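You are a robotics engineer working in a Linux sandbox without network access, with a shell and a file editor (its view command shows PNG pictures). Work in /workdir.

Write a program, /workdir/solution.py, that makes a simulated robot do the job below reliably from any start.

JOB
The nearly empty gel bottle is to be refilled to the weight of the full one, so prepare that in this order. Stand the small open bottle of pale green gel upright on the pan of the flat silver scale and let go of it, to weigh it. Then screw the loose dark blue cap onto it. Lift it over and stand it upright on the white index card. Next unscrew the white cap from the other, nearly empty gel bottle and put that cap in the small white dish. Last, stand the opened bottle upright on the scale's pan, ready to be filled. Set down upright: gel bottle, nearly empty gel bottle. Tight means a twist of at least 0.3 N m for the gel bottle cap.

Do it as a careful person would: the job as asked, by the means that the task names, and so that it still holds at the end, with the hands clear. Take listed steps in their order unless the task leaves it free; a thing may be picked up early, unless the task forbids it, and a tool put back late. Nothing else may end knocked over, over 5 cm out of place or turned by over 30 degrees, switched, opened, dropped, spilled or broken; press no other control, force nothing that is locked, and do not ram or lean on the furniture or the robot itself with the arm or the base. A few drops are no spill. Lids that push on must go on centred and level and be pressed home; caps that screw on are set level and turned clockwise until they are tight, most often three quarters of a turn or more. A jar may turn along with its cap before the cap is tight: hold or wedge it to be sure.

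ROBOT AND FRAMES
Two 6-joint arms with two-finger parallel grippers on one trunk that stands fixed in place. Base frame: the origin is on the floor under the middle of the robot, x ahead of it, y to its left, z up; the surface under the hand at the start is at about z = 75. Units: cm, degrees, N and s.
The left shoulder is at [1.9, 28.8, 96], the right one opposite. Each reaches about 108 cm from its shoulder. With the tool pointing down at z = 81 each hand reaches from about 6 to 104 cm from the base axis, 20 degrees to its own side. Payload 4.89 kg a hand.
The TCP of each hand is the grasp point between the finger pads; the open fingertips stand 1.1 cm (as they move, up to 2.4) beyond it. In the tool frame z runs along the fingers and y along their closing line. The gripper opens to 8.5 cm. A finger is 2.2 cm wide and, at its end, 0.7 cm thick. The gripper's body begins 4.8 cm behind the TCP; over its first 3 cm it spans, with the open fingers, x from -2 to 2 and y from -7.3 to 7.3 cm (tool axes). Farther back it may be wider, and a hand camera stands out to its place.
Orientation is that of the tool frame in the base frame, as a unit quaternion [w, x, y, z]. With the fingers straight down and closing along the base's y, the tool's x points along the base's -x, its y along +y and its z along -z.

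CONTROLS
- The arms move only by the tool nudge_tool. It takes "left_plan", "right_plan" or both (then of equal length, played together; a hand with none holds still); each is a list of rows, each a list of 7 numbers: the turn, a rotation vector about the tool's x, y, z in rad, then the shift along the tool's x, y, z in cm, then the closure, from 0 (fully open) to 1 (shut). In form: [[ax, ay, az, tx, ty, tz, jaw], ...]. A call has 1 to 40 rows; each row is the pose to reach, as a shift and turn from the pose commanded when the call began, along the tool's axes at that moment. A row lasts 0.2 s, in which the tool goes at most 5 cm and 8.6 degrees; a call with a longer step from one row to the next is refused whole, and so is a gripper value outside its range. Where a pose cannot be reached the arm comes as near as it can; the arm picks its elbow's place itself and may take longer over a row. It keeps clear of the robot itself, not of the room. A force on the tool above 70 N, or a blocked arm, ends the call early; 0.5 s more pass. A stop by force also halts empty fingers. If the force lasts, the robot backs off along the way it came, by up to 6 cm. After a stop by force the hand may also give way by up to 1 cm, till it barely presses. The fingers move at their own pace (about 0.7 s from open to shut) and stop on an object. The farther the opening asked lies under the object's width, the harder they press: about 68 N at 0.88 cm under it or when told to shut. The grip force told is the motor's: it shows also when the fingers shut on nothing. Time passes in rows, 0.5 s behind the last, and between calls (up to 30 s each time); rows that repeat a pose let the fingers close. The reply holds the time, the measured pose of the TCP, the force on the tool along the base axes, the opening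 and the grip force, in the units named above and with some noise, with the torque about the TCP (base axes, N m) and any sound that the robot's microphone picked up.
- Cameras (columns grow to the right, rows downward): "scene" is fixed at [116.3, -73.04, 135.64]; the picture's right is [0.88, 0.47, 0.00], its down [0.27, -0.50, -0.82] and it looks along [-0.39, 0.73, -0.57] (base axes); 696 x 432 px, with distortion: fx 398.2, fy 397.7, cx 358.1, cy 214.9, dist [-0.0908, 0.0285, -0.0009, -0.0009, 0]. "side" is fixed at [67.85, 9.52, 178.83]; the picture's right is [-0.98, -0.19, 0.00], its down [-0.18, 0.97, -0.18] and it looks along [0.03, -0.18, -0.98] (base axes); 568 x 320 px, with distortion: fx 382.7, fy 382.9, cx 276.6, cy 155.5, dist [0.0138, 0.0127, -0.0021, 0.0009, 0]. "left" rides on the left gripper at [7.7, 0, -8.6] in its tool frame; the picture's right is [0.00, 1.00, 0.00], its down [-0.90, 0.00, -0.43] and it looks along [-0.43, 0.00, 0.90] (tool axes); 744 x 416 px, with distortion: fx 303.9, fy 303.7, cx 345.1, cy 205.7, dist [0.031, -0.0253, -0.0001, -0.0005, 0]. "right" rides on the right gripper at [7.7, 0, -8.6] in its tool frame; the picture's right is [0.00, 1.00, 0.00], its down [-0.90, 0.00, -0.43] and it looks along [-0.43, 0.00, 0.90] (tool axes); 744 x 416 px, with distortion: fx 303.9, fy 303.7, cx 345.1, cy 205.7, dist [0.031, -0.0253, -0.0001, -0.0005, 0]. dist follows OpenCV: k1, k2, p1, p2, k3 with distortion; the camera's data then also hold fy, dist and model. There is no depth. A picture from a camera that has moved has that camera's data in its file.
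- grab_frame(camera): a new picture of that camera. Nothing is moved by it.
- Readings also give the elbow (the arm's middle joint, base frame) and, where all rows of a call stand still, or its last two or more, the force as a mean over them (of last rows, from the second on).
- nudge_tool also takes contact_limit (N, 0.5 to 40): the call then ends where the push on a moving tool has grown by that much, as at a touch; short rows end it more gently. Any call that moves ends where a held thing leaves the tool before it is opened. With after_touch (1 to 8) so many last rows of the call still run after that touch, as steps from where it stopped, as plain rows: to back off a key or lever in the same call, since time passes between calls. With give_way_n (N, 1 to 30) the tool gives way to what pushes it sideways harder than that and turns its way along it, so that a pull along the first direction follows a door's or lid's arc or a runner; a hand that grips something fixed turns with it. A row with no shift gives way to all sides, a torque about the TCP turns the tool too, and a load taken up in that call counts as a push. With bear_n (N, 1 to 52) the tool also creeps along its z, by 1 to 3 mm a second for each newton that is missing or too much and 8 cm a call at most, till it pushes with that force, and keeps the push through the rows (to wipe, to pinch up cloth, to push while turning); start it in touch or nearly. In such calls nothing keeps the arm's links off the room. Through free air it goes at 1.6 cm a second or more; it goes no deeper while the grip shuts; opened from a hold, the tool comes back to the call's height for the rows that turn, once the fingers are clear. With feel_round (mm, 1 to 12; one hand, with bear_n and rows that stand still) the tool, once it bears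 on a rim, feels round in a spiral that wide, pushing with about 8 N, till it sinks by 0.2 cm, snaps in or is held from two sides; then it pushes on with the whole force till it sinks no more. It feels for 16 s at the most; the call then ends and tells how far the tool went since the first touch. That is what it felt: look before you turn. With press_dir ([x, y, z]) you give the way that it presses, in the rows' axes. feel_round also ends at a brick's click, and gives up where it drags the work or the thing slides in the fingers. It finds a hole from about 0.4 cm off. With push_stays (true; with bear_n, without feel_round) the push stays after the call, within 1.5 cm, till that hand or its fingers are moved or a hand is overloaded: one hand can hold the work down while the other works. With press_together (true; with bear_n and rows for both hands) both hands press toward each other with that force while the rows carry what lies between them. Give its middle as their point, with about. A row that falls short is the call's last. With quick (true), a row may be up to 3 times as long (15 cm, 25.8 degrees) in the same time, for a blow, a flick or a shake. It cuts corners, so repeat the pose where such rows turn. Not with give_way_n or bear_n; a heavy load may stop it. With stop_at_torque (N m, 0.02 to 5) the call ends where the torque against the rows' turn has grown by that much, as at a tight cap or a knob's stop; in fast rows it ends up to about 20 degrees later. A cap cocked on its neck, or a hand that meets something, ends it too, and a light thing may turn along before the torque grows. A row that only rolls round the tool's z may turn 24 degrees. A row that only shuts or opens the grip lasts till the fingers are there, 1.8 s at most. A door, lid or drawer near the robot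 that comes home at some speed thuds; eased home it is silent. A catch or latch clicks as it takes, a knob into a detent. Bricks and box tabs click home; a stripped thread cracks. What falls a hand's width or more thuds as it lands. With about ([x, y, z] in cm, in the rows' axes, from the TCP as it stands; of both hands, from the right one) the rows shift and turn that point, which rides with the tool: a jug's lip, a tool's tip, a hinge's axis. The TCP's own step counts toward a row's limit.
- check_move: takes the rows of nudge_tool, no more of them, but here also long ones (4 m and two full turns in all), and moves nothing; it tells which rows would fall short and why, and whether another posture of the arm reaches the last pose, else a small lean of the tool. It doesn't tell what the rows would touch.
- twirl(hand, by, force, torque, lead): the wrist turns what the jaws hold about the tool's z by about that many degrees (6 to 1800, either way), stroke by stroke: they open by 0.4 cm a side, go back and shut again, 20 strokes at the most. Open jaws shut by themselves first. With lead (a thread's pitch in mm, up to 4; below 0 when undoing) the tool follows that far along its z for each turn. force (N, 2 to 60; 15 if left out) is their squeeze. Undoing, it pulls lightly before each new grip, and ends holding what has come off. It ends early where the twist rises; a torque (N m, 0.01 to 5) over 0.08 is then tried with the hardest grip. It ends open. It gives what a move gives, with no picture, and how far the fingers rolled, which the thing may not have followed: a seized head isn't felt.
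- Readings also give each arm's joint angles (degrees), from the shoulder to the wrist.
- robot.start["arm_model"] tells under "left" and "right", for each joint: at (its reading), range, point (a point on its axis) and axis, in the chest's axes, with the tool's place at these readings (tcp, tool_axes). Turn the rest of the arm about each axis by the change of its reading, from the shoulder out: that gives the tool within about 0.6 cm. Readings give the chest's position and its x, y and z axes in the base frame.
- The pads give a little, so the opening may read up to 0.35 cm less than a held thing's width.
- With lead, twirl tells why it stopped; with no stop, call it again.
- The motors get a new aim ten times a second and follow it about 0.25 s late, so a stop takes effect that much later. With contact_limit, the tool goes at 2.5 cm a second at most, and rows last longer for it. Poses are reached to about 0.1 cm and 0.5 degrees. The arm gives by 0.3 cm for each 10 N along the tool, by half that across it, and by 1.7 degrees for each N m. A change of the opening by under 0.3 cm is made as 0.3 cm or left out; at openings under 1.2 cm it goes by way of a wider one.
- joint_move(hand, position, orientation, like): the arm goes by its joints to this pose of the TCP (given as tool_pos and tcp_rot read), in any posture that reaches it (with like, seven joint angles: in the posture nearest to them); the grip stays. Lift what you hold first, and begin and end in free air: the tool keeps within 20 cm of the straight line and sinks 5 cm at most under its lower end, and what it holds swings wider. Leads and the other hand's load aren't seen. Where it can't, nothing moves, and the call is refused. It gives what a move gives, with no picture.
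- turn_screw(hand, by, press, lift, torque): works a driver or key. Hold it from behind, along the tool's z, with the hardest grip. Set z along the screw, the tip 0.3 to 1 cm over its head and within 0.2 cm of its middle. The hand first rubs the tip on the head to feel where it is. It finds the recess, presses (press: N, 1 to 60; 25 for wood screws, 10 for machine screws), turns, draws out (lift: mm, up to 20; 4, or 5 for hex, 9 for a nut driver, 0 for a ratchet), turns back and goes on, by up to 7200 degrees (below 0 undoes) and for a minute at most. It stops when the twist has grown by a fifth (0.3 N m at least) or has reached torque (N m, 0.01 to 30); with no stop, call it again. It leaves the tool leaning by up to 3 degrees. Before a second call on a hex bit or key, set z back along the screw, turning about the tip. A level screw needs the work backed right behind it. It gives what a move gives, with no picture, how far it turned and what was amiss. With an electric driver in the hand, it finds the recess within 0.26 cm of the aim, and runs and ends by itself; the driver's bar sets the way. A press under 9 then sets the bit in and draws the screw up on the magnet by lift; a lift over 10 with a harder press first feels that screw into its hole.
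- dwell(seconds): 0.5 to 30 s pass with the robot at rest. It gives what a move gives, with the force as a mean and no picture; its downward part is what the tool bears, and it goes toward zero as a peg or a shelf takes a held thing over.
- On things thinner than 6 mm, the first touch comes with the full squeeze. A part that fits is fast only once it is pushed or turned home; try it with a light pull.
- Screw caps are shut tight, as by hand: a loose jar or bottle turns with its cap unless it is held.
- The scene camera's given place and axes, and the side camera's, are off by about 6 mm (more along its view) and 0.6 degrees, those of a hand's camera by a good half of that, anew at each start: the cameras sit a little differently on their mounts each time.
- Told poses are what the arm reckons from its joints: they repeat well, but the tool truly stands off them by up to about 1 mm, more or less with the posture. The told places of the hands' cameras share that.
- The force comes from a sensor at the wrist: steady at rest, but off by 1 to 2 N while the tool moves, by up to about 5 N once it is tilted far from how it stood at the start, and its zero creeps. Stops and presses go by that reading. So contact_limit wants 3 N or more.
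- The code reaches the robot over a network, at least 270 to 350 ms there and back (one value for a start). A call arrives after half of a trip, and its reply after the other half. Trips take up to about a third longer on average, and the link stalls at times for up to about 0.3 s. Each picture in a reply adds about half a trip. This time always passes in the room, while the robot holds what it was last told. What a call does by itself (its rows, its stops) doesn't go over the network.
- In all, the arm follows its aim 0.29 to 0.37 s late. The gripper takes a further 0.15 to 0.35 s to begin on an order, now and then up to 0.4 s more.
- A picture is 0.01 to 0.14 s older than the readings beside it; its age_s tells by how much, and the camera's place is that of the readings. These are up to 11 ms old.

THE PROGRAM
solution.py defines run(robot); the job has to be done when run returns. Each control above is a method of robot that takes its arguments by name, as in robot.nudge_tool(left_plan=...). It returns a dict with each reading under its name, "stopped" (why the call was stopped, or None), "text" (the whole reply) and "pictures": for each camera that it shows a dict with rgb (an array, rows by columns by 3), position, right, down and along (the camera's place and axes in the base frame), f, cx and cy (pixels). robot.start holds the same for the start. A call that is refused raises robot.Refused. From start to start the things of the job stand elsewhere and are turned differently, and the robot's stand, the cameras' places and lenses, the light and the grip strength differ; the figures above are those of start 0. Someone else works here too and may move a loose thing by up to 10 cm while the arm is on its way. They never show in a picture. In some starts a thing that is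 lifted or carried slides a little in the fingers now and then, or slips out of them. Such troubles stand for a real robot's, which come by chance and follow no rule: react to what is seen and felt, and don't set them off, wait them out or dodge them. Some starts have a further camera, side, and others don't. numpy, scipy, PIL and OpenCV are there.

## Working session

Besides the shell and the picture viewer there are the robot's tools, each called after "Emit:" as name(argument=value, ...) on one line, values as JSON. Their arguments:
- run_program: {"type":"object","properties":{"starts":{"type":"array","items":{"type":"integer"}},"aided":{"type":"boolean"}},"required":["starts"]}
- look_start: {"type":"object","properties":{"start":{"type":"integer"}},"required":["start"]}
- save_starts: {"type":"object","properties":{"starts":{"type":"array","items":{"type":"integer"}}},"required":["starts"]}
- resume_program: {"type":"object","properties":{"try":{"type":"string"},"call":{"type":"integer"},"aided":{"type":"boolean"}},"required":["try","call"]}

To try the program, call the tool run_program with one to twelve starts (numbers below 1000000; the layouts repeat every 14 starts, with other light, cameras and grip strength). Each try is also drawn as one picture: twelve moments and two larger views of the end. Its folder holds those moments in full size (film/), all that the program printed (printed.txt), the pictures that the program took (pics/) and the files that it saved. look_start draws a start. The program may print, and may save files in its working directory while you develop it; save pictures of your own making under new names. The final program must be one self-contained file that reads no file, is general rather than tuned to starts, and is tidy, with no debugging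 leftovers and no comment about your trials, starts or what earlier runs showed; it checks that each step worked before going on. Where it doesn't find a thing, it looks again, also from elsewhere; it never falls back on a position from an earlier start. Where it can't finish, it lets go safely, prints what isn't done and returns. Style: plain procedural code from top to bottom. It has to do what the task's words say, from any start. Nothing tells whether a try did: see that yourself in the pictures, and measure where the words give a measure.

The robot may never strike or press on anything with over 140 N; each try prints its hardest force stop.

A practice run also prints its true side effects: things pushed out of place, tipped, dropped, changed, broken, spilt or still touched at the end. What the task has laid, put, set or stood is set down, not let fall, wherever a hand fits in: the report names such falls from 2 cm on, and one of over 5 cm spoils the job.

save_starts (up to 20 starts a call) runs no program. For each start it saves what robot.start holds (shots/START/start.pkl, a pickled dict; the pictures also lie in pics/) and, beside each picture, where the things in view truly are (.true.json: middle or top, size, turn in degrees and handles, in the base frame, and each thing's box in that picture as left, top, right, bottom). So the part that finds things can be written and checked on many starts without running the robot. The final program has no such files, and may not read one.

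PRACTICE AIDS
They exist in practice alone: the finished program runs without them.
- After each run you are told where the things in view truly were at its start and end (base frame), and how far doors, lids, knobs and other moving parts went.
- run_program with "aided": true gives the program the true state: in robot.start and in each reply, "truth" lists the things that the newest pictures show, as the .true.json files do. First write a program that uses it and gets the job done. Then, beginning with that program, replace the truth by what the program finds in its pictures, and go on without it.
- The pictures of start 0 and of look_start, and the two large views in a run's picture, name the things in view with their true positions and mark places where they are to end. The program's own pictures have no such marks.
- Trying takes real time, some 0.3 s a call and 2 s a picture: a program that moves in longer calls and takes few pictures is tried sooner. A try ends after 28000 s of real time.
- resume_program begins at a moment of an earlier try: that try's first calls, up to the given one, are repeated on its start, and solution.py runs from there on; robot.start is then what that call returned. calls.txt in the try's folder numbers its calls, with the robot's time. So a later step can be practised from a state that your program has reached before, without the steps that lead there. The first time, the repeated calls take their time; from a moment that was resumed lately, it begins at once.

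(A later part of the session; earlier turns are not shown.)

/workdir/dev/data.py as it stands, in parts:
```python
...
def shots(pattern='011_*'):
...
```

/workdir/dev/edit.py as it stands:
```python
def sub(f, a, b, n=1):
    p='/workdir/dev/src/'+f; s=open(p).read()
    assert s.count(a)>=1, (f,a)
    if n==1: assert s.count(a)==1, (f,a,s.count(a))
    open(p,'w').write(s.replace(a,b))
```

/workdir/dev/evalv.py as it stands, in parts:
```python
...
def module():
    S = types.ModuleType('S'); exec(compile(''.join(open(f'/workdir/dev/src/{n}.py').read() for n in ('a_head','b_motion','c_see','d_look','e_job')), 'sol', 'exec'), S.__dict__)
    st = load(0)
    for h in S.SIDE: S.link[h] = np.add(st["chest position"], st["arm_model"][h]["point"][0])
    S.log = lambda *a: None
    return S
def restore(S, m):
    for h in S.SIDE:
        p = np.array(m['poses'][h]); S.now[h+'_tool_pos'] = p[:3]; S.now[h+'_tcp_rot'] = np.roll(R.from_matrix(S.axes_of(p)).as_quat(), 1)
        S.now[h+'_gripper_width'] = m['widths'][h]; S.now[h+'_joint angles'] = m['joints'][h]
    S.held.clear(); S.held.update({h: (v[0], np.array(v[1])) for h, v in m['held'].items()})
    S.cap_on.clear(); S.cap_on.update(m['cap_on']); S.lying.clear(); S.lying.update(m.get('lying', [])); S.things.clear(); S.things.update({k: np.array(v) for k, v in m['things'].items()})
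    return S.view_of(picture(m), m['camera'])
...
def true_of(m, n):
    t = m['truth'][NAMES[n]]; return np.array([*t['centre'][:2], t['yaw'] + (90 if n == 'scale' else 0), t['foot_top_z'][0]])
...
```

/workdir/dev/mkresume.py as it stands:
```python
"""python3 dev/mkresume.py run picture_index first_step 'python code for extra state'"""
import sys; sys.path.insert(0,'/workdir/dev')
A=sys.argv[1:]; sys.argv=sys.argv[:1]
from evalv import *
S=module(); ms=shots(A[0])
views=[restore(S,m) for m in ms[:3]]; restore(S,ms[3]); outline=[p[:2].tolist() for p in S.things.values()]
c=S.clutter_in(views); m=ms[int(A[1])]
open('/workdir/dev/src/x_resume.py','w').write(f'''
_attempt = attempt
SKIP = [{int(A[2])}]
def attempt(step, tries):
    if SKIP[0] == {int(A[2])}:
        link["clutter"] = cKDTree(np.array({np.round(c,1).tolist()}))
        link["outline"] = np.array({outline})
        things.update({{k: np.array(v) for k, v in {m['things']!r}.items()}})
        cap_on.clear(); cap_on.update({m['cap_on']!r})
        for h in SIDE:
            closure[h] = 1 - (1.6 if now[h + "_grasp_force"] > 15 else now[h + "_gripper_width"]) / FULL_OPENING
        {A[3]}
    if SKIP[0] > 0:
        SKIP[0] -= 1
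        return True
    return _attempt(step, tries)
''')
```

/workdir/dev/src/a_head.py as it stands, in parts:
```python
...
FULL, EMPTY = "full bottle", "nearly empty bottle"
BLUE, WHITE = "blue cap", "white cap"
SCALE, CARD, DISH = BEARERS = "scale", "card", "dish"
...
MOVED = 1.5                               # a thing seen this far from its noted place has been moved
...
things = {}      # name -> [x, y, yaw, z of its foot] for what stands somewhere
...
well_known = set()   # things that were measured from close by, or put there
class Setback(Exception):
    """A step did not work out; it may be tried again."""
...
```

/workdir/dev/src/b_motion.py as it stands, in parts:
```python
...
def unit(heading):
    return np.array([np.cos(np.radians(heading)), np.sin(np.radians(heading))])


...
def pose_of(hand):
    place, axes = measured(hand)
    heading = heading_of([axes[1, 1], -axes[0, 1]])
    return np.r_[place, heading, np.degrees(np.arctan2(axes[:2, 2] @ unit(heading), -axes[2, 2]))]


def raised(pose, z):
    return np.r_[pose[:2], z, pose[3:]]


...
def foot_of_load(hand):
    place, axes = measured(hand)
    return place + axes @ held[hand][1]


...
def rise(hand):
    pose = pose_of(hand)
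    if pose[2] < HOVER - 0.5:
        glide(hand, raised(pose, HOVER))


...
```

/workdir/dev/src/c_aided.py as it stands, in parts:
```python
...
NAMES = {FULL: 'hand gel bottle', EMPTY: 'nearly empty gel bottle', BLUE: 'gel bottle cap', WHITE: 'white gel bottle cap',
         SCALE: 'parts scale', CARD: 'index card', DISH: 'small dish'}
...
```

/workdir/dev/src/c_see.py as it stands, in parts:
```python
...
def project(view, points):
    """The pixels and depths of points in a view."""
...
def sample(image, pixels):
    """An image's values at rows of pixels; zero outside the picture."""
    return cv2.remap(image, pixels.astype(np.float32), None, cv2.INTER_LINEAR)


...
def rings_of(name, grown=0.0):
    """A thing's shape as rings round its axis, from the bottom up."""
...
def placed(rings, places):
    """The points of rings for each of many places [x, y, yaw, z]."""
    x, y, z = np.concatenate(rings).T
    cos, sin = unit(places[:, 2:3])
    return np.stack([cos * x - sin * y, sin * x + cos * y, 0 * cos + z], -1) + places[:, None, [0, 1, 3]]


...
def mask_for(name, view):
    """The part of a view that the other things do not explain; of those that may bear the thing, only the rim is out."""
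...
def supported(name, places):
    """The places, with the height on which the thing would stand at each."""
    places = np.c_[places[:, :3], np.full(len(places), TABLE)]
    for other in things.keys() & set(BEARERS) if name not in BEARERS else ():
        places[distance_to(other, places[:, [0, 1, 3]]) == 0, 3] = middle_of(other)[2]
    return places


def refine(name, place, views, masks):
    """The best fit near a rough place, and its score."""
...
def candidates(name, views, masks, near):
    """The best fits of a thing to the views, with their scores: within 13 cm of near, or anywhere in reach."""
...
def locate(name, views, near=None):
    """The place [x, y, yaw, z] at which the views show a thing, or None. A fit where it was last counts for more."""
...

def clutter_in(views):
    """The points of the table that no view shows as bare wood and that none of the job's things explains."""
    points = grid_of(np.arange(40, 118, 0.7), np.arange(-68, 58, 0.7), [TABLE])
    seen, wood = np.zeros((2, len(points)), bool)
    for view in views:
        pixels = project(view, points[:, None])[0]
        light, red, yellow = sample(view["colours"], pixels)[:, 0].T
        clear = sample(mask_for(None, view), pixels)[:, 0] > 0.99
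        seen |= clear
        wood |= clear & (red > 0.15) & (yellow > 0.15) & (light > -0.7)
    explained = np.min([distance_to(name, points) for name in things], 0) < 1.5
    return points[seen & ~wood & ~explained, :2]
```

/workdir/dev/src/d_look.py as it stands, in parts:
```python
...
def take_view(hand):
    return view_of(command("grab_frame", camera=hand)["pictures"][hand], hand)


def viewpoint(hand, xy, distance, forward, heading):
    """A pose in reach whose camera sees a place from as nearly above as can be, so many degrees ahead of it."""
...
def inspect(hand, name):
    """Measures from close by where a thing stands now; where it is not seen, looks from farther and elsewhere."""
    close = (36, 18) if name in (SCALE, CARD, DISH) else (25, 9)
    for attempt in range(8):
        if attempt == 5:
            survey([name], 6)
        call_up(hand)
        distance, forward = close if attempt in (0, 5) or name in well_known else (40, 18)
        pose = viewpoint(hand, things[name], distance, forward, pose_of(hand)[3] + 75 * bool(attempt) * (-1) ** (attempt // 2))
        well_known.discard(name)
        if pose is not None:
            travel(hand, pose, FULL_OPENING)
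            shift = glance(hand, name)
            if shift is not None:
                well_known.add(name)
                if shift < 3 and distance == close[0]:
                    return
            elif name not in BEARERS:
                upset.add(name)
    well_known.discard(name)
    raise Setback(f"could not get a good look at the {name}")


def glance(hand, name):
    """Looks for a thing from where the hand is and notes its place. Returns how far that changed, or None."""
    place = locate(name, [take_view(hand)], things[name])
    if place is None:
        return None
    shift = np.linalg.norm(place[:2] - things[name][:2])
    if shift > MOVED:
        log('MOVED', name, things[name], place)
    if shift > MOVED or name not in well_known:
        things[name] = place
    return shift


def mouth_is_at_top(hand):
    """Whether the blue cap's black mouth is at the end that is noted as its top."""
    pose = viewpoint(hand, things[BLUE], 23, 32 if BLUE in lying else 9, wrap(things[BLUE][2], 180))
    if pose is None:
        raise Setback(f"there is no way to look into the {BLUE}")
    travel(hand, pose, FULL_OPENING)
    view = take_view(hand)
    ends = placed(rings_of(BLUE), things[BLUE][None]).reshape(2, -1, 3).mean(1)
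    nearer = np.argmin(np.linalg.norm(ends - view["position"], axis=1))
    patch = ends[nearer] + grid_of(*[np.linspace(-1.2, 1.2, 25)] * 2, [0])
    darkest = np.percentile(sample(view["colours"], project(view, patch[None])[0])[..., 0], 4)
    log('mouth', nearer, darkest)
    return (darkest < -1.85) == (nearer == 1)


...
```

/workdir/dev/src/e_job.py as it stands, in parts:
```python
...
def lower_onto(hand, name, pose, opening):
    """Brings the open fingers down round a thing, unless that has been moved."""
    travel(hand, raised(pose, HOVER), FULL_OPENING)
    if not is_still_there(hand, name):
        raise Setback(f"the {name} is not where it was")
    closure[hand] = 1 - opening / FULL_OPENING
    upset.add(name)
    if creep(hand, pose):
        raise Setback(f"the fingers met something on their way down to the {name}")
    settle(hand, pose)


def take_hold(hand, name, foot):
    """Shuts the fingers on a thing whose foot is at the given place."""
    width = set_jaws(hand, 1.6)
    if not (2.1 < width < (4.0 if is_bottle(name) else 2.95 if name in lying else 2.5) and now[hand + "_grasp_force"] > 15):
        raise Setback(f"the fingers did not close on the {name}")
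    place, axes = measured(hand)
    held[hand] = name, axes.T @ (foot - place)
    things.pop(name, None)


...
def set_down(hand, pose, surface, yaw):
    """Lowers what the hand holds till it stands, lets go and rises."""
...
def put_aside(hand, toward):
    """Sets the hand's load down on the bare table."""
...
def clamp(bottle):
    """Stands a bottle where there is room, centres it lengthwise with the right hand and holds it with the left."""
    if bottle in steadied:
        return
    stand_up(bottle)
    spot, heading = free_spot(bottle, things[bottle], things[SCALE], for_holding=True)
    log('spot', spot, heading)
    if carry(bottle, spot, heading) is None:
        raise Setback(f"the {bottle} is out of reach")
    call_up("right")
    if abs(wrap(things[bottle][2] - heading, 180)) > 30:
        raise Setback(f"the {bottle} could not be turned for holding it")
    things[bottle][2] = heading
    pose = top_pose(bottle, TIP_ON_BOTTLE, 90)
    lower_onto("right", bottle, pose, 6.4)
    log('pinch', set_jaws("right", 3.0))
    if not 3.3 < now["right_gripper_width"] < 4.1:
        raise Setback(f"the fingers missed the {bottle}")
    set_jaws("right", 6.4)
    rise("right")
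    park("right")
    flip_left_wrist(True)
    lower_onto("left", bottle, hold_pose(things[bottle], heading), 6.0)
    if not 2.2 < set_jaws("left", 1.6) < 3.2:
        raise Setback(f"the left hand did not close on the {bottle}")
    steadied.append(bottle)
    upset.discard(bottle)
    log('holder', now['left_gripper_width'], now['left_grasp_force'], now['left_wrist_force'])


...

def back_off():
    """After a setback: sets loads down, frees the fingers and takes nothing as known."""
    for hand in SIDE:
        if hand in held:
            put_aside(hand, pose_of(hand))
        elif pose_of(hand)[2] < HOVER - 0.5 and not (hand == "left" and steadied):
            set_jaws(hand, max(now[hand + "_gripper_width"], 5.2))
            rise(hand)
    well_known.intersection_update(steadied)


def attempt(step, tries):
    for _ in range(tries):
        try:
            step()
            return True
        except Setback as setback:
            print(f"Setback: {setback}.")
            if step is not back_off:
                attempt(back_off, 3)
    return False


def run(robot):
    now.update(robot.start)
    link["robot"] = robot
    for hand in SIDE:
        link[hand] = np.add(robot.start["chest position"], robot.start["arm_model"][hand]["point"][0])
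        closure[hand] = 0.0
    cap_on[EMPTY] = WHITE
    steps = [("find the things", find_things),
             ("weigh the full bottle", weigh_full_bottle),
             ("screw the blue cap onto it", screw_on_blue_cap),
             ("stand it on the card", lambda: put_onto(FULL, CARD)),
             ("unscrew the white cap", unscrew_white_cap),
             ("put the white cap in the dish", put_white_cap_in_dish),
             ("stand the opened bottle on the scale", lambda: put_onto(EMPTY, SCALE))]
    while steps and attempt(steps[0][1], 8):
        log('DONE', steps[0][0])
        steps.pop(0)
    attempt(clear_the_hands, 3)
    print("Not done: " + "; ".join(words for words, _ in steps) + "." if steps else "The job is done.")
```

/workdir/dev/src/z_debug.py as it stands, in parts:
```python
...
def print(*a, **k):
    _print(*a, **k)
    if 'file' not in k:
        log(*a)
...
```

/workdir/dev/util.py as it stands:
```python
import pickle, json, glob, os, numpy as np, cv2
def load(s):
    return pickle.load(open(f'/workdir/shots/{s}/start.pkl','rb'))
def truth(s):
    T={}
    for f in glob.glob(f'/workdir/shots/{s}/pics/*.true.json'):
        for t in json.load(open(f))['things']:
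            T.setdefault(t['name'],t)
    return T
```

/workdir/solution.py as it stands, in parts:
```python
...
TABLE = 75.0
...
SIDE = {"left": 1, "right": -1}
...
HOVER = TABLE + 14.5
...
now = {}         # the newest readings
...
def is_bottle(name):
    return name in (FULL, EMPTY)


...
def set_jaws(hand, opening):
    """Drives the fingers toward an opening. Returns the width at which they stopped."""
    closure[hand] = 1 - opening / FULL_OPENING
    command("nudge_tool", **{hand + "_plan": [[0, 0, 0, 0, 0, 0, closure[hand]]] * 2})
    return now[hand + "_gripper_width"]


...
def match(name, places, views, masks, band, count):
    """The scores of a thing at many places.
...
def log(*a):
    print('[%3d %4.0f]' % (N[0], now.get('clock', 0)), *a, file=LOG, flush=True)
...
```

```bash
cd /workdir && export OMP_NUM_THREADS=1 OPENBLAS_NUM_THREADS=1; cat > dev/w6.py <<'E'
import sys; sys.path.insert(0,'/workdir/dev')
A=sys.argv[1:]; sys.argv=sys.argv[:1]
from evalv import *
def one(run):
    S=module(); out=[]; rng=np.random.default_rng(1)
    for m in shots(run)[3:]:
        if 'glance' not in m['stack'] or not m.get('asked'): continue
        view=restore(S,m); name=m['asked'][0][0]
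        for o in (S.FULL,S.EMPTY,S.DISH):
            if o==name or o not in S.things or o in S.lying: continue
            t=true_of(m,o)
            if np.linalg.norm(t[:2]-S.things[o][:2])>1.5: continue
            mask=S.mask_for(o,view)
            def vis(p):
                return float(S.sample(mask,S.project(view,S.placed(S.rings_of(o),p[None]))[0]).mean())
            v=vis(S.things[o]); dist=np.linalg.norm(S.things[o][:2]-view['position'][:2])
            if v<0.5: continue
            s0=S.refine(o,S.things[o],[view],[mask])[0]
            a=rng.uniform(0,360); fake=S.things[o]+np.r_[rng.uniform(5,10)*S.unit(a),0,0]
            fake=S.supported(o,fake[None])[0]
            sf=S.refine(o,fake,[view],[mask])[0]; vf=vis(fake)
            fits=S.candidates(o,[view],[mask],fake)
            right=max([s for s,p in fits if np.linalg.norm(p[:2]-t[:2])<2]+[0]); wrong=max([s for s,p in fits if np.linalg.norm(p[:2]-t[:2])>=3]+[0])
            out.append(dict(run=run,k=m['k'],o=o,v=v,dist=dist,s0=s0,sf=sf,vf=vf,right=right,wrong=wrong,hand=np.linalg.norm(S.things[o][:2]-m['poses'][m['camera']][:2])))
    return out
if __name__=='__main__':
    from multiprocessing import Pool
    cv2.setNumThreads(1)
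    runs=sorted({m['run'] for p in A for m in shots(p)})
    with Pool(2) as p: res=sum(p.map(one,runs,chunksize=1),[])
    pickle.dump(res,open('dev/w6.pkl','wb'))
E
time python3 dev/w6.py '016_*' '012_*'; python3 - <<'E'
import pickle,numpy as np
res=pickle.load(open('/workdir/dev/w6.pkl','rb'))
for o in sorted({r['o'] for r in res}):
  for lo,hi in ((0,15),(15,25),(25,35),(35,99)):
    rs=[r for r in res if r['o']==o and r['v']>0.9 and lo<=r['dist']<hi]
    if not rs: continue
    g=lambda k:np.array([r[k] for r in rs])
    print(o[:6],lo,len(rs),'s0',np.percentile(g('s0'),[0,5,50]).round(2),'empty place',np.percentile(g('sf'),[50,95,100]).round(2),'right',np.percentile(g('right'),[0,5,50]).round(2),'wrong',np.percentile(g('wrong'),[50,95,100]).round(2))
E
```

```text
dish 0 20 s0 [0.81 0.83 0.99] empty place [0.04 0.06 0.06] right [0.81 0.82 0.99] wrong [0.04 0.16 0.18]
dish 15 24 s0 [0.52 0.63 0.79] empty place [0.03 0.1  0.1 ] right [0.53 0.67 0.79] wrong [0.04 0.2  0.23]
dish 25 35 s0 [0.35 0.4  0.65] empty place [0.05 0.11 0.12] right [0.35 0.41 0.65] wrong [0.04 0.21 0.31]
dish 35 46 s0 [0.3  0.32 0.64] empty place [0.06 0.11 0.18] right [0.3  0.32 0.64] wrong [0.07 0.34 0.43]
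full b 0 29 s0 [0.51 0.53 0.76] empty place [0.04 0.11 0.12] right [0.52 0.53 0.76] wrong [0.15 0.4  0.44]
full b 15 13 s0 [0.4  0.45 0.9 ] empty place [0.03 0.08 0.08] right [0.   0.   0.92] wrong [0.33 0.59 0.6 ]
full b 25 15 s0 [0.33 0.36 0.9 ] empty place [0.04 0.16 0.25] right [0.   0.39 0.9 ] wrong [0.46 0.75 0.77]
full b 35 14 s0 [0.57 0.59 0.76] empty place [0.02 0.18 0.24] right [0.61 0.62 0.76] wrong [0.54 0.6  0.6 ]
nearly 0 50 s0 [0.44 0.57 0.84] empty place [0.03 0.11 0.16] right [0.43 0.57 0.84] wrong [0.16 0.42 0.46]
nearly 15 18 s0 [0.85 0.86 0.92] empty place [0.03 0.25 0.29] right [0.85 0.86 0.93] wrong [0.32 0.65 0.72]
nearly 25 22 s0 [0.86 0.86 0.89] empty place [0.02 0.32 0.33] right [0.85 0.86 0.89] wrong [0.45 0.66 0.66]
nearly 35 1 s0 [0.94 0.94 0.94] empty place [0. 0. 0.] right [0.94 0.94 0.94] wrong [0.49 0.49 0.49]
real	2m45.168s
user	4m55.906s
sys	0m12.436s
```

```bash
cd /workdir && export OMP_NUM_THREADS=1 OPENBLAS_NUM_THREADS=1; cat > /tmp/ed.py <<'E'
import sys; sys.path.insert(0,'/workdir/dev')
from edit import sub
sub('c_see.py', '''def clutter_in(views):''', '''def is_gone(name, view):
    """Whether a view plainly shows that a thing is not at its noted place."""
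    place, mask = things[name], mask_for(name, view)
    in_view = sample(mask, project(view, placed(rings_of(name), place[None]))[0]).mean() > 0.9
    near = np.linalg.norm(place[:2] - view["position"][:2]) < 25
    return in_view and near and refine(name, place, [view], [mask])[0] < 0.25


def clutter_in(views):''')
sub('c_aided.py', '''def clutter_in(views):''', '''def is_gone(name, view):
    t = view['truth'].get(NAMES[name])
    return t is not None and np.linalg.norm(things[name][:2] - pose_of(view['hand'])[:2]) < 18 and np.linalg.norm(things[name][:2] - t['centre'][:2]) > 2


def clutter_in(views):''')
sub('d_look.py', '''            shift = glance(hand, name)
            if shift is not None:''', '''            view = take_view(hand)
            follow_neighbours(name, view)
            shift = note_place(name, view)
            if shift is not None:''')
sub('d_look.py', '''def glance(hand, name):
    """Looks for a thing from where the hand is and notes its place. Returns how far that changed, or None."""
    place = locate(name, [take_view(hand)], things[name])
''', '''def follow_neighbours(name, view):
    """Notes the new places of things round the named one that someone has moved. Returns whether there are any."""
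    moved = False
    for other in (FULL, EMPTY, BLUE, DISH):
        if other in things.keys() - {name, *upset, *steadied} and is_gone(other, view):
            well_known.discard(other)
            moved |= (note_place(other, view) or 0) > MOVED
    return moved


def note_place(name, view):
    """Notes where a view shows a thing. Returns how far that is from its last place, or None if it is not seen."""
    place = locate(name, [view], things[name])
''')
sub('d_look.py', '''    shift = glance(hand, name)
    if shift is None or shift > MOVED:
        well_known.discard(name)
    return name in well_known
''', '''    """Whether a look from where the hand is shows a thing, and those round it, as they were noted."""
    view = take_view(hand)
    others_moved = follow_neighbours(name, view)
    shift = note_place(name, view)
    if shift is None or shift > MOVED:
        well_known.discard(name)
    return name in well_known and not others_moved
''')
sub('e_job.py', '''        raise Setback(f"the {name} is not where it was")''', '''        raise Setback(f"the {name}, or something near it, is not where it was")''')
E
python3 /tmp/ed.py; python3 - <<'E'
import re
s=open('/workdir/dev/src/d_look.py').read()
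parts=re.split(r'\n\n\n(?=def )',s.rstrip('\n'))
name=lambda p:re.search(r'def (\w+)',p).group(1)
order=['take_view','viewpoint','survey','note_place','follow_neighbours','is_still_there','inspect','mouth_is_at_top']
d={name(p):p for p in parts}; assert set(d)==set(order),d.keys()
open('/workdir/dev/src/d_look.py','w').write('\n\n\n'.join(d[n] for n in order)+'\n\n\n')
E
cat > dev/w7.py <<'E'
import sys; sys.path.insert(0,'/workdir/dev')
A=sys.argv[1:]; sys.argv=sys.argv[:1]
from evalv import *
def one(run):
    S=module(); out=[]
    for m in shots(run)[3:]:
        if not m.get('asked'): continue
        view=restore(S,m); name=m['asked'][-1][0]
        for o in (S.FULL,S.EMPTY,S.DISH,S.BLUE):
            if o==name or o not in S.things or o in S.lying: continue
            if S.is_gone(o,view):
                p=S.locate(o,[view],S.things[o]); t=true_of(m,o)
                out.append((run,m['k'],o,'noted',np.round(S.things[o][:2]-t[:2],1),'found',None if p is None else np.round(p[:2]-t[:2],1)))
    return out
if __name__=='__main__':
    from multiprocessing import Pool
    cv2.setNumThreads(1)
    runs=sorted({m['run'] for p in A for m in shots(p)})
    with Pool(2) as p:
        for r in sum(p.map(one,runs,chunksize=1),[])[:30]: print(*r)
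E
time python3 dev/w7.py '011_*' '012_*' '016_*' '018_*' '021_*'
```

```text
real	1m39.291s
user	2m53.794s
sys	0m7.900s
```

```bash
cd /workdir && export OMP_NUM_THREADS=1 OPENBLAS_NUM_THREADS=1; cat > /tmp/ed.py <<'E'
import sys; sys.path.insert(0,'/workdir/dev')
from edit import sub
sub('e_job.py', '''    log('pinch', set_jaws("right", 3.0))
    if not 3.3 < now["right_gripper_width"] < 4.1:
''', '''    if not 3.3 < set_jaws("right", 3.0) < 4.1:
''')
sub('d_look.py', '''    if shift > MOVED:
        log('MOVED', name, things[name], place)
''', '''    shift > MOVED and log('MOVED', name, things[name], place)
''')
E
python3 /tmp/ed.py; cat > dev/final.py <<'E'
import re, ast, sys
text='\n\n\n'.join(open(f'/workdir/dev/src/{n}.py').read().strip('\n') for n in ('a_head','b_motion','c_see','d_look','e_job'))+'\n'
lines=[l for l in text.split('\n') if not re.match(r"\s+(.* and )?log\('",l)]
text='\n'.join(lines)
tree=ast.parse(text)
names={n.id for n in ast.walk(tree) if isinstance(n,ast.Name) and isinstance(n.ctx,ast.Load)}
assert 'log' not in names
defined=[n.name for n in tree.body if isinstance(n,(ast.FunctionDef,ast.ClassDef))]+[t.id for n in tree.body if isinstance(n,ast.Assign) for x in n.targets for t in ast.walk(x) if isinstance(t,ast.Name)]+[a.asname or a.name for n in tree.body if isinstance(n,(ast.Import,ast.ImportFrom)) for a in n.names]
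print('unused:',[d for d in defined if d not in names and d!='run'],'lines',len(lines),'long',[i+1 for i,l in enumerate(lines) if len(l)>120])
open(sys.argv[1] if len(sys.argv)>1 else '/workdir/solution.py','w').write(text)
E
python3 dev/final.py /tmp/final.py; python3 dev/mock.py all 0 3 2>&1 | cut -c1-200 > /tmp/mock.txt; wc -l /tmp/mock.txt; grep -v "\[\]$" /tmp/mock.txt; grep hit /tmp/mock.txt; awk 'length>120 {print FILENAME": "FNR": "$0}' /tmp/final.py
```

```text
unused: [] lines 1267 long [308, 429, 458, 735, 793, 850, 1012]
42 /tmp/mock.txt
6 6 t=547 calls=179 pics=35 high=18 carries=6 [0.2 0.1 0.4] [] ['Setback: the dish is not where it was.']
1 101 t=571 calls=191 pics=37 high=16 carries=7 [0.2 0.3 0.4] ['(moved nearly empty bottle)'] ['Setback: the full bottle, or something near it, is not where it was.']
3 103 t=512 calls=169 pics=33 high=14 carries=5 [0.4 0.4 0.5] ['(moved blue cap)'] ['Setback: the blue cap, or something near it, is not where it was.']
6 106 t=646 calls=212 pics=39 high=15 carries=7 [0.1 0.3 0.2] ['(moved blue cap)'] ['Setback: the fingers missed the blue cap.']
7 107 t=593 calls=195 pics=37 high=19 carries=8 [0.3 0.6 0.4] ['(moved full bottle)'] ['Setback: there is no way to put the white cap down.']
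11 111 t=509 calls=173 pics=35 high=14 carries=6 [0.2 0.2 0.1] ['(moved blue cap)'] ['Setback: the blue cap, or something near it, is not where it was.']
13 113 t=559 calls=186 pics=36 high=13 carries=7 [0.5 0.6 0.4] ['(moved nearly empty bottle)', 'hit left nearly empty bottle'] ['Setback: the fingers did not close on the nearly empty bottle.']
1 201 t=572 calls=191 pics=37 high=13 carries=7 [0.5 0.3 0.4] ['(moved nearly empty bottle)'] ['Setback: the full bottle, or something near it, is not where it was.']
3 203 t=543 calls=181 pics=35 high=11 carries=6 [0.5 0.3 0. ] ['(moved nearly empty bottle)'] ['Setback: the full bottle, or something near it, is not where it was.']
5 205 t=535 calls=179 pics=35 high=15 carries=6 [0.2 0.4 0.5] ['(moved blue cap)'] ['Setback: the blue cap, or something near it, is not where it was.']
8 208 t=583 calls=191 pics=37 high=15 carries=7 [0.3 0.3 0.4] ['(moved dish)'] ['Setback: the full bottle, or something near it, is not where it was.']
7 107 t=593 calls=195 pics=37 high=19 carries=8 [0.3 0.6 0.4] ['(moved full bottle)'] ['Setback: there is no way to put the white cap down.']
13 113 t=559 calls=186 pics=36 high=13 carries=7 [0.5 0.6 0.4] ['(moved nearly empty bottle)', 'hit left nearly empty bottle'] ['Setback: the fingers did not close on the nearly empty bottle.']
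/tmp/final.py: 308:         if stretch.max() > max(0.998, stretch[0]) or np.abs(np.unwrap(roll, period=360)).max() > max(170, abs(roll[0]) + 1):
/tmp/final.py: 429:     pad = [(x, y, z) for x in (-1.4, 1.4) for y, z in ((inner, tip), (inner + 1.3, tip), (inner, -3), (inner + 2.5, -3))]
/tmp/final.py: 458:     """The part of a view that the other things do not explain; of those that may bear the thing, only the rim is out."""
/tmp/final.py: 735:         pose = viewpoint(hand, things[name], distance, forward, pose_of(hand)[3] + 75 * bool(attempt) * (-1) ** (attempt // 2))
/tmp/final.py: 793:     """The pose in which to take a thing, best across its narrow side; an open bottle low, so that it has room to slide."""
/tmp/final.py: 850:     if not (2.1 < width < (4.0 if is_bottle(name) else 2.95 if name in lying else 2.5) and now[hand + "_grasp_force"] > 15):
/tmp/final.py: 1012:     """Looks at a thing that may have fallen over, and turns it till it stands upright. The white cap may lie any way."""
```

```bash
cd /workdir && export OMP_NUM_THREADS=1 OPENBLAS_NUM_THREADS=1; cat > /tmp/ed.py <<'E'
import sys; sys.path.insert(0,'/workdir/dev')
from edit import sub
s=open('/workdir/dev/src/e_job.py').read()
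old=s[s.index('def back_off():'):s.index('def run(robot):')]
sub('e_job.py', old, '''def free_the_fingers(hand, on_the_spot):
    """Sets a load down, on the bare table or right where it is, or takes empty fingers up and away."""
    pose = pose_of(hand)
    if hand in held and on_the_spot:
        set_down(hand, raised(pose, pose[2] - foot_of_load(hand)[2] + TABLE), TABLE, pose[3])
    elif hand in held:
        put_aside(hand, pose)
    elif pose[2] < HOVER - 0.5 and not (hand == "left" and steadied):
        set_jaws(hand, max(now[hand + "_gripper_width"], 5.2))
        rise(hand)


def back_off():
    """After a setback: frees both hands, and takes no thing's place as known."""
    for hand in SIDE:
        for on_the_spot in (False, False, True, True):
            try:
                free_the_fingers(hand, on_the_spot)
                break
            except Setback as setback:
                print(f"Setback: {setback}.")
    well_known.intersection_update(steadied)


def attempt(step):
    """Tries a step till it works, as long as the hands can be freed in between. Returns whether it worked."""
    for _ in range(8):
        try:
            step()
            return True
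        except Setback as setback:
            print(f"Setback: {setback}.")
        back_off()
        if held:
            break
    return False


''')
sub('e_job.py', 'attempt(steps[0][1], 8)', 'attempt(steps[0][1])')
sub('e_job.py', '''    attempt(clear_the_hands, 3)
''', '''    if not held:
        attempt(clear_the_hands)
''')
sub('b_motion.py', '''        if stretch.max() > max(0.998, stretch[0]) or np.abs(np.unwrap(roll, period=360)).max() > max(170, abs(roll[0]) + 1):
''', '''        roll = np.abs(np.unwrap(roll, period=360))
        if stretch.max() > max(0.998, stretch[0]) or roll.max() > max(170, roll[0] + 1):
''')
sub('c_see.py', '''    pad = [(x, y, z) for x in (-1.4, 1.4) for y, z in ((inner, tip), (inner + 1.3, tip), (inner, -3), (inner + 2.5, -3))]
''', '''    pad = [(x, inner + y, z) for x in (-1.4, 1.4) for y, z in ((0, tip), (1.3, tip), (0, -3), (2.5, -3))]
''')
sub('c_see.py', '''"""The part of a view that the other things do not explain; of those that may bear the thing, only the rim is out."""''',
 '''"""The part of a view that other things do not explain; of those that may bear the thing, only the rim is out."""''')
sub('d_look.py', '''        pose = viewpoint(hand, things[name], distance, forward, pose_of(hand)[3] + 75 * bool(attempt) * (-1) ** (attempt // 2))
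''', '''        pose = viewpoint(hand, things[name], distance, forward, pose_of(hand)[3] + turn)
''')
sub('d_look.py', '''    for attempt in range(8):
        if attempt == 5:''', '''    for look, turn in enumerate((0, 75, -75, -75, 75, 75, -75, -75)):
        if look == 5:''')
sub('d_look.py', 'close if attempt in (0, 5)', 'close if look in (0, 5)')
sub('e_job.py', '''"""The pose in which to take a thing, best across its narrow side; an open bottle low, so that it has room to slide."""''',
 '''"""The pose in which to take a thing, best across its narrow side; an open bottle low, with room to slide."""''')
sub('e_job.py', '''    width = set_jaws(hand, 1.6)
    if not (2.1 < width < (4.0 if is_bottle(name) else 2.95 if name in lying else 2.5) and now[hand + "_grasp_force"] > 15):
''', '''    widest = 4.0 if is_bottle(name) else 2.95 if name in lying else 2.5
    if not (2.1 < set_jaws(hand, 1.6) < widest and now[hand + "_grasp_force"] > 15):
''')
sub('e_job.py', '''"""Looks at a thing that may have fallen over, and turns it till it stands upright. The white cap may lie any way."""''',
 '''"""Looks at a thing that may have fallen over and turns it till it stands; the white cap may lie any way."""''')
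E
python3 /tmp/ed.py; sed -i 's/def attempt(step, tries)/def attempt(step)/; s/_attempt(step, tries)/_attempt(step)/' dev/mkresume.py; python3 dev/mock.py all 0 2 2>&1 | cut -c1-200 > /tmp/mock.txt; wc -l /tmp/mock.txt; grep -c "Not done\|Error" /tmp/mock.txt; python3 dev/final.py; sed -n 690,790p solution.py
```

```text
28 /tmp/mock.txt
0
unused: [] lines 1284 long []
                things[name] = place
                missing.remove(name)
        if not missing:
            return views
    raise Setback("could not find the " + " and the ".join(missing))


def note_place(name, view):
    """Notes where a view shows a thing. Returns how far that is from its last place, or None if it is not seen."""
    place = locate(name, [view], things[name])
    if place is None:
        return None
    shift = np.linalg.norm(place[:2] - things[name][:2])
    if shift > MOVED or name not in well_known:
        things[name] = place
    return shift


def follow_neighbours(name, view):
    """Notes the new places of things round the named one that someone has moved. Returns whether there are any."""
    moved = False
    for other in (FULL, EMPTY, BLUE, DISH):
        if other in things.keys() - {name, *upset, *steadied} and is_gone(other, view):
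            well_known.discard(other)
            moved |= (note_place(other, view) or 0) > MOVED
    return moved


def is_still_there(hand, name):
    """Whether a look from where the hand is shows a thing, and those round it, as they were noted."""
    view = take_view(hand)
    others_moved = follow_neighbours(name, view)
    shift = note_place(name, view)
    if shift is None or shift > MOVED:
        well_known.discard(name)
    return name in well_known and not others_moved


def inspect(hand, name):
    """Measures from close by where a thing stands now; where it is not seen, looks from farther and elsewhere."""
    close = (36, 18) if name in (SCALE, CARD, DISH) else (25, 9)
    for look, turn in enumerate((0, 75, -75, -75, 75, 75, -75, -75)):
        if look == 5:
            survey([name], 6)
        call_up(hand)
        distance, forward = close if look in (0, 5) or name in well_known else (40, 18)
        pose = viewpoint(hand, things[name], distance, forward, pose_of(hand)[3] + turn)
        well_known.discard(name)
        if pose is not None:
            travel(hand, pose, FULL_OPENING)
            view = take_view(hand)
            follow_neighbours(name, view)
            shift = note_place(name, view)
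            if shift is not None:
                well_known.add(name)
                if shift < 3 and distance == close[0]:
                    return
            elif name not in BEARERS:
                upset.add(name)
    well_known.discard(name)
    raise Setback(f"could not get a good look at the {name}")


def mouth_is_at_top(hand):
    """Whether the blue cap's black mouth is at the end that is noted as its top."""
    pose = viewpoint(hand, things[BLUE], 23, 32 if BLUE in lying else 9, wrap(things[BLUE][2], 180))
    if pose is None:
        raise Setback(f"there is no way to look into the {BLUE}")
    travel(hand, pose, FULL_OPENING)
    view = take_view(hand)
    ends = placed(rings_of(BLUE), things[BLUE][None]).reshape(2, -1, 3).mean(1)
    nearer = np.argmin(np.linalg.norm(ends - view["position"], axis=1))
    patch = ends[nearer] + grid_of(*[np.linspace(-1.2, 1.2, 25)] * 2, [0])
    darkest = np.percentile(sample(view["colours"], project(view, patch[None])[0])[..., 0], 4)
    return (darkest < -1.85) == (nearer == 1)


# ---------------------------------------------------------------- picking and placing

def approach_opening(name):
    return 2 * size_of(name)[1] + (2.7 if is_bottle(name) else 2.3)


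def grip_poses(foot, tip_height, headings, lean):
    """Poses that take a thing standing at foot, with the fingers' lowest edge so high above that."""
    sin, cos = np.sin(np.radians(lean)), np.cos(np.radians(lean))
    z = foot[2] + tip_height + FINGER_TIP * cos + FINGER_HALF * sin
    return np.array([np.r_[foot[:2] - 1.4 * sin * unit(heading), z, heading, lean] for heading in headings])


def costs_of(hand, poses, opening, ignore):
    """Less for poses with more room and an easier wrist; infinite for those out of reach or too near other things."""
    hovers = poses.copy()
    hovers[:, 2] = np.maximum(poses[:, 2], HOVER)
    room = gaps_of(hand, poses, opening, ignore, other_arm=hand == "right" and bool(steadied)).min(1)
    usable = in_reach(hand, poses) & in_reach(hand, hovers) & (room > 0.4)
    return np.where(usable, np.abs(arm_layout(hand, poses, False)[1]) / 150 - np.minimum(room, 2.5), np.inf)


def cheapest(poses, costs):
    return poses[np.argmin(costs)] if np.isfinite(costs.min()) else None
```

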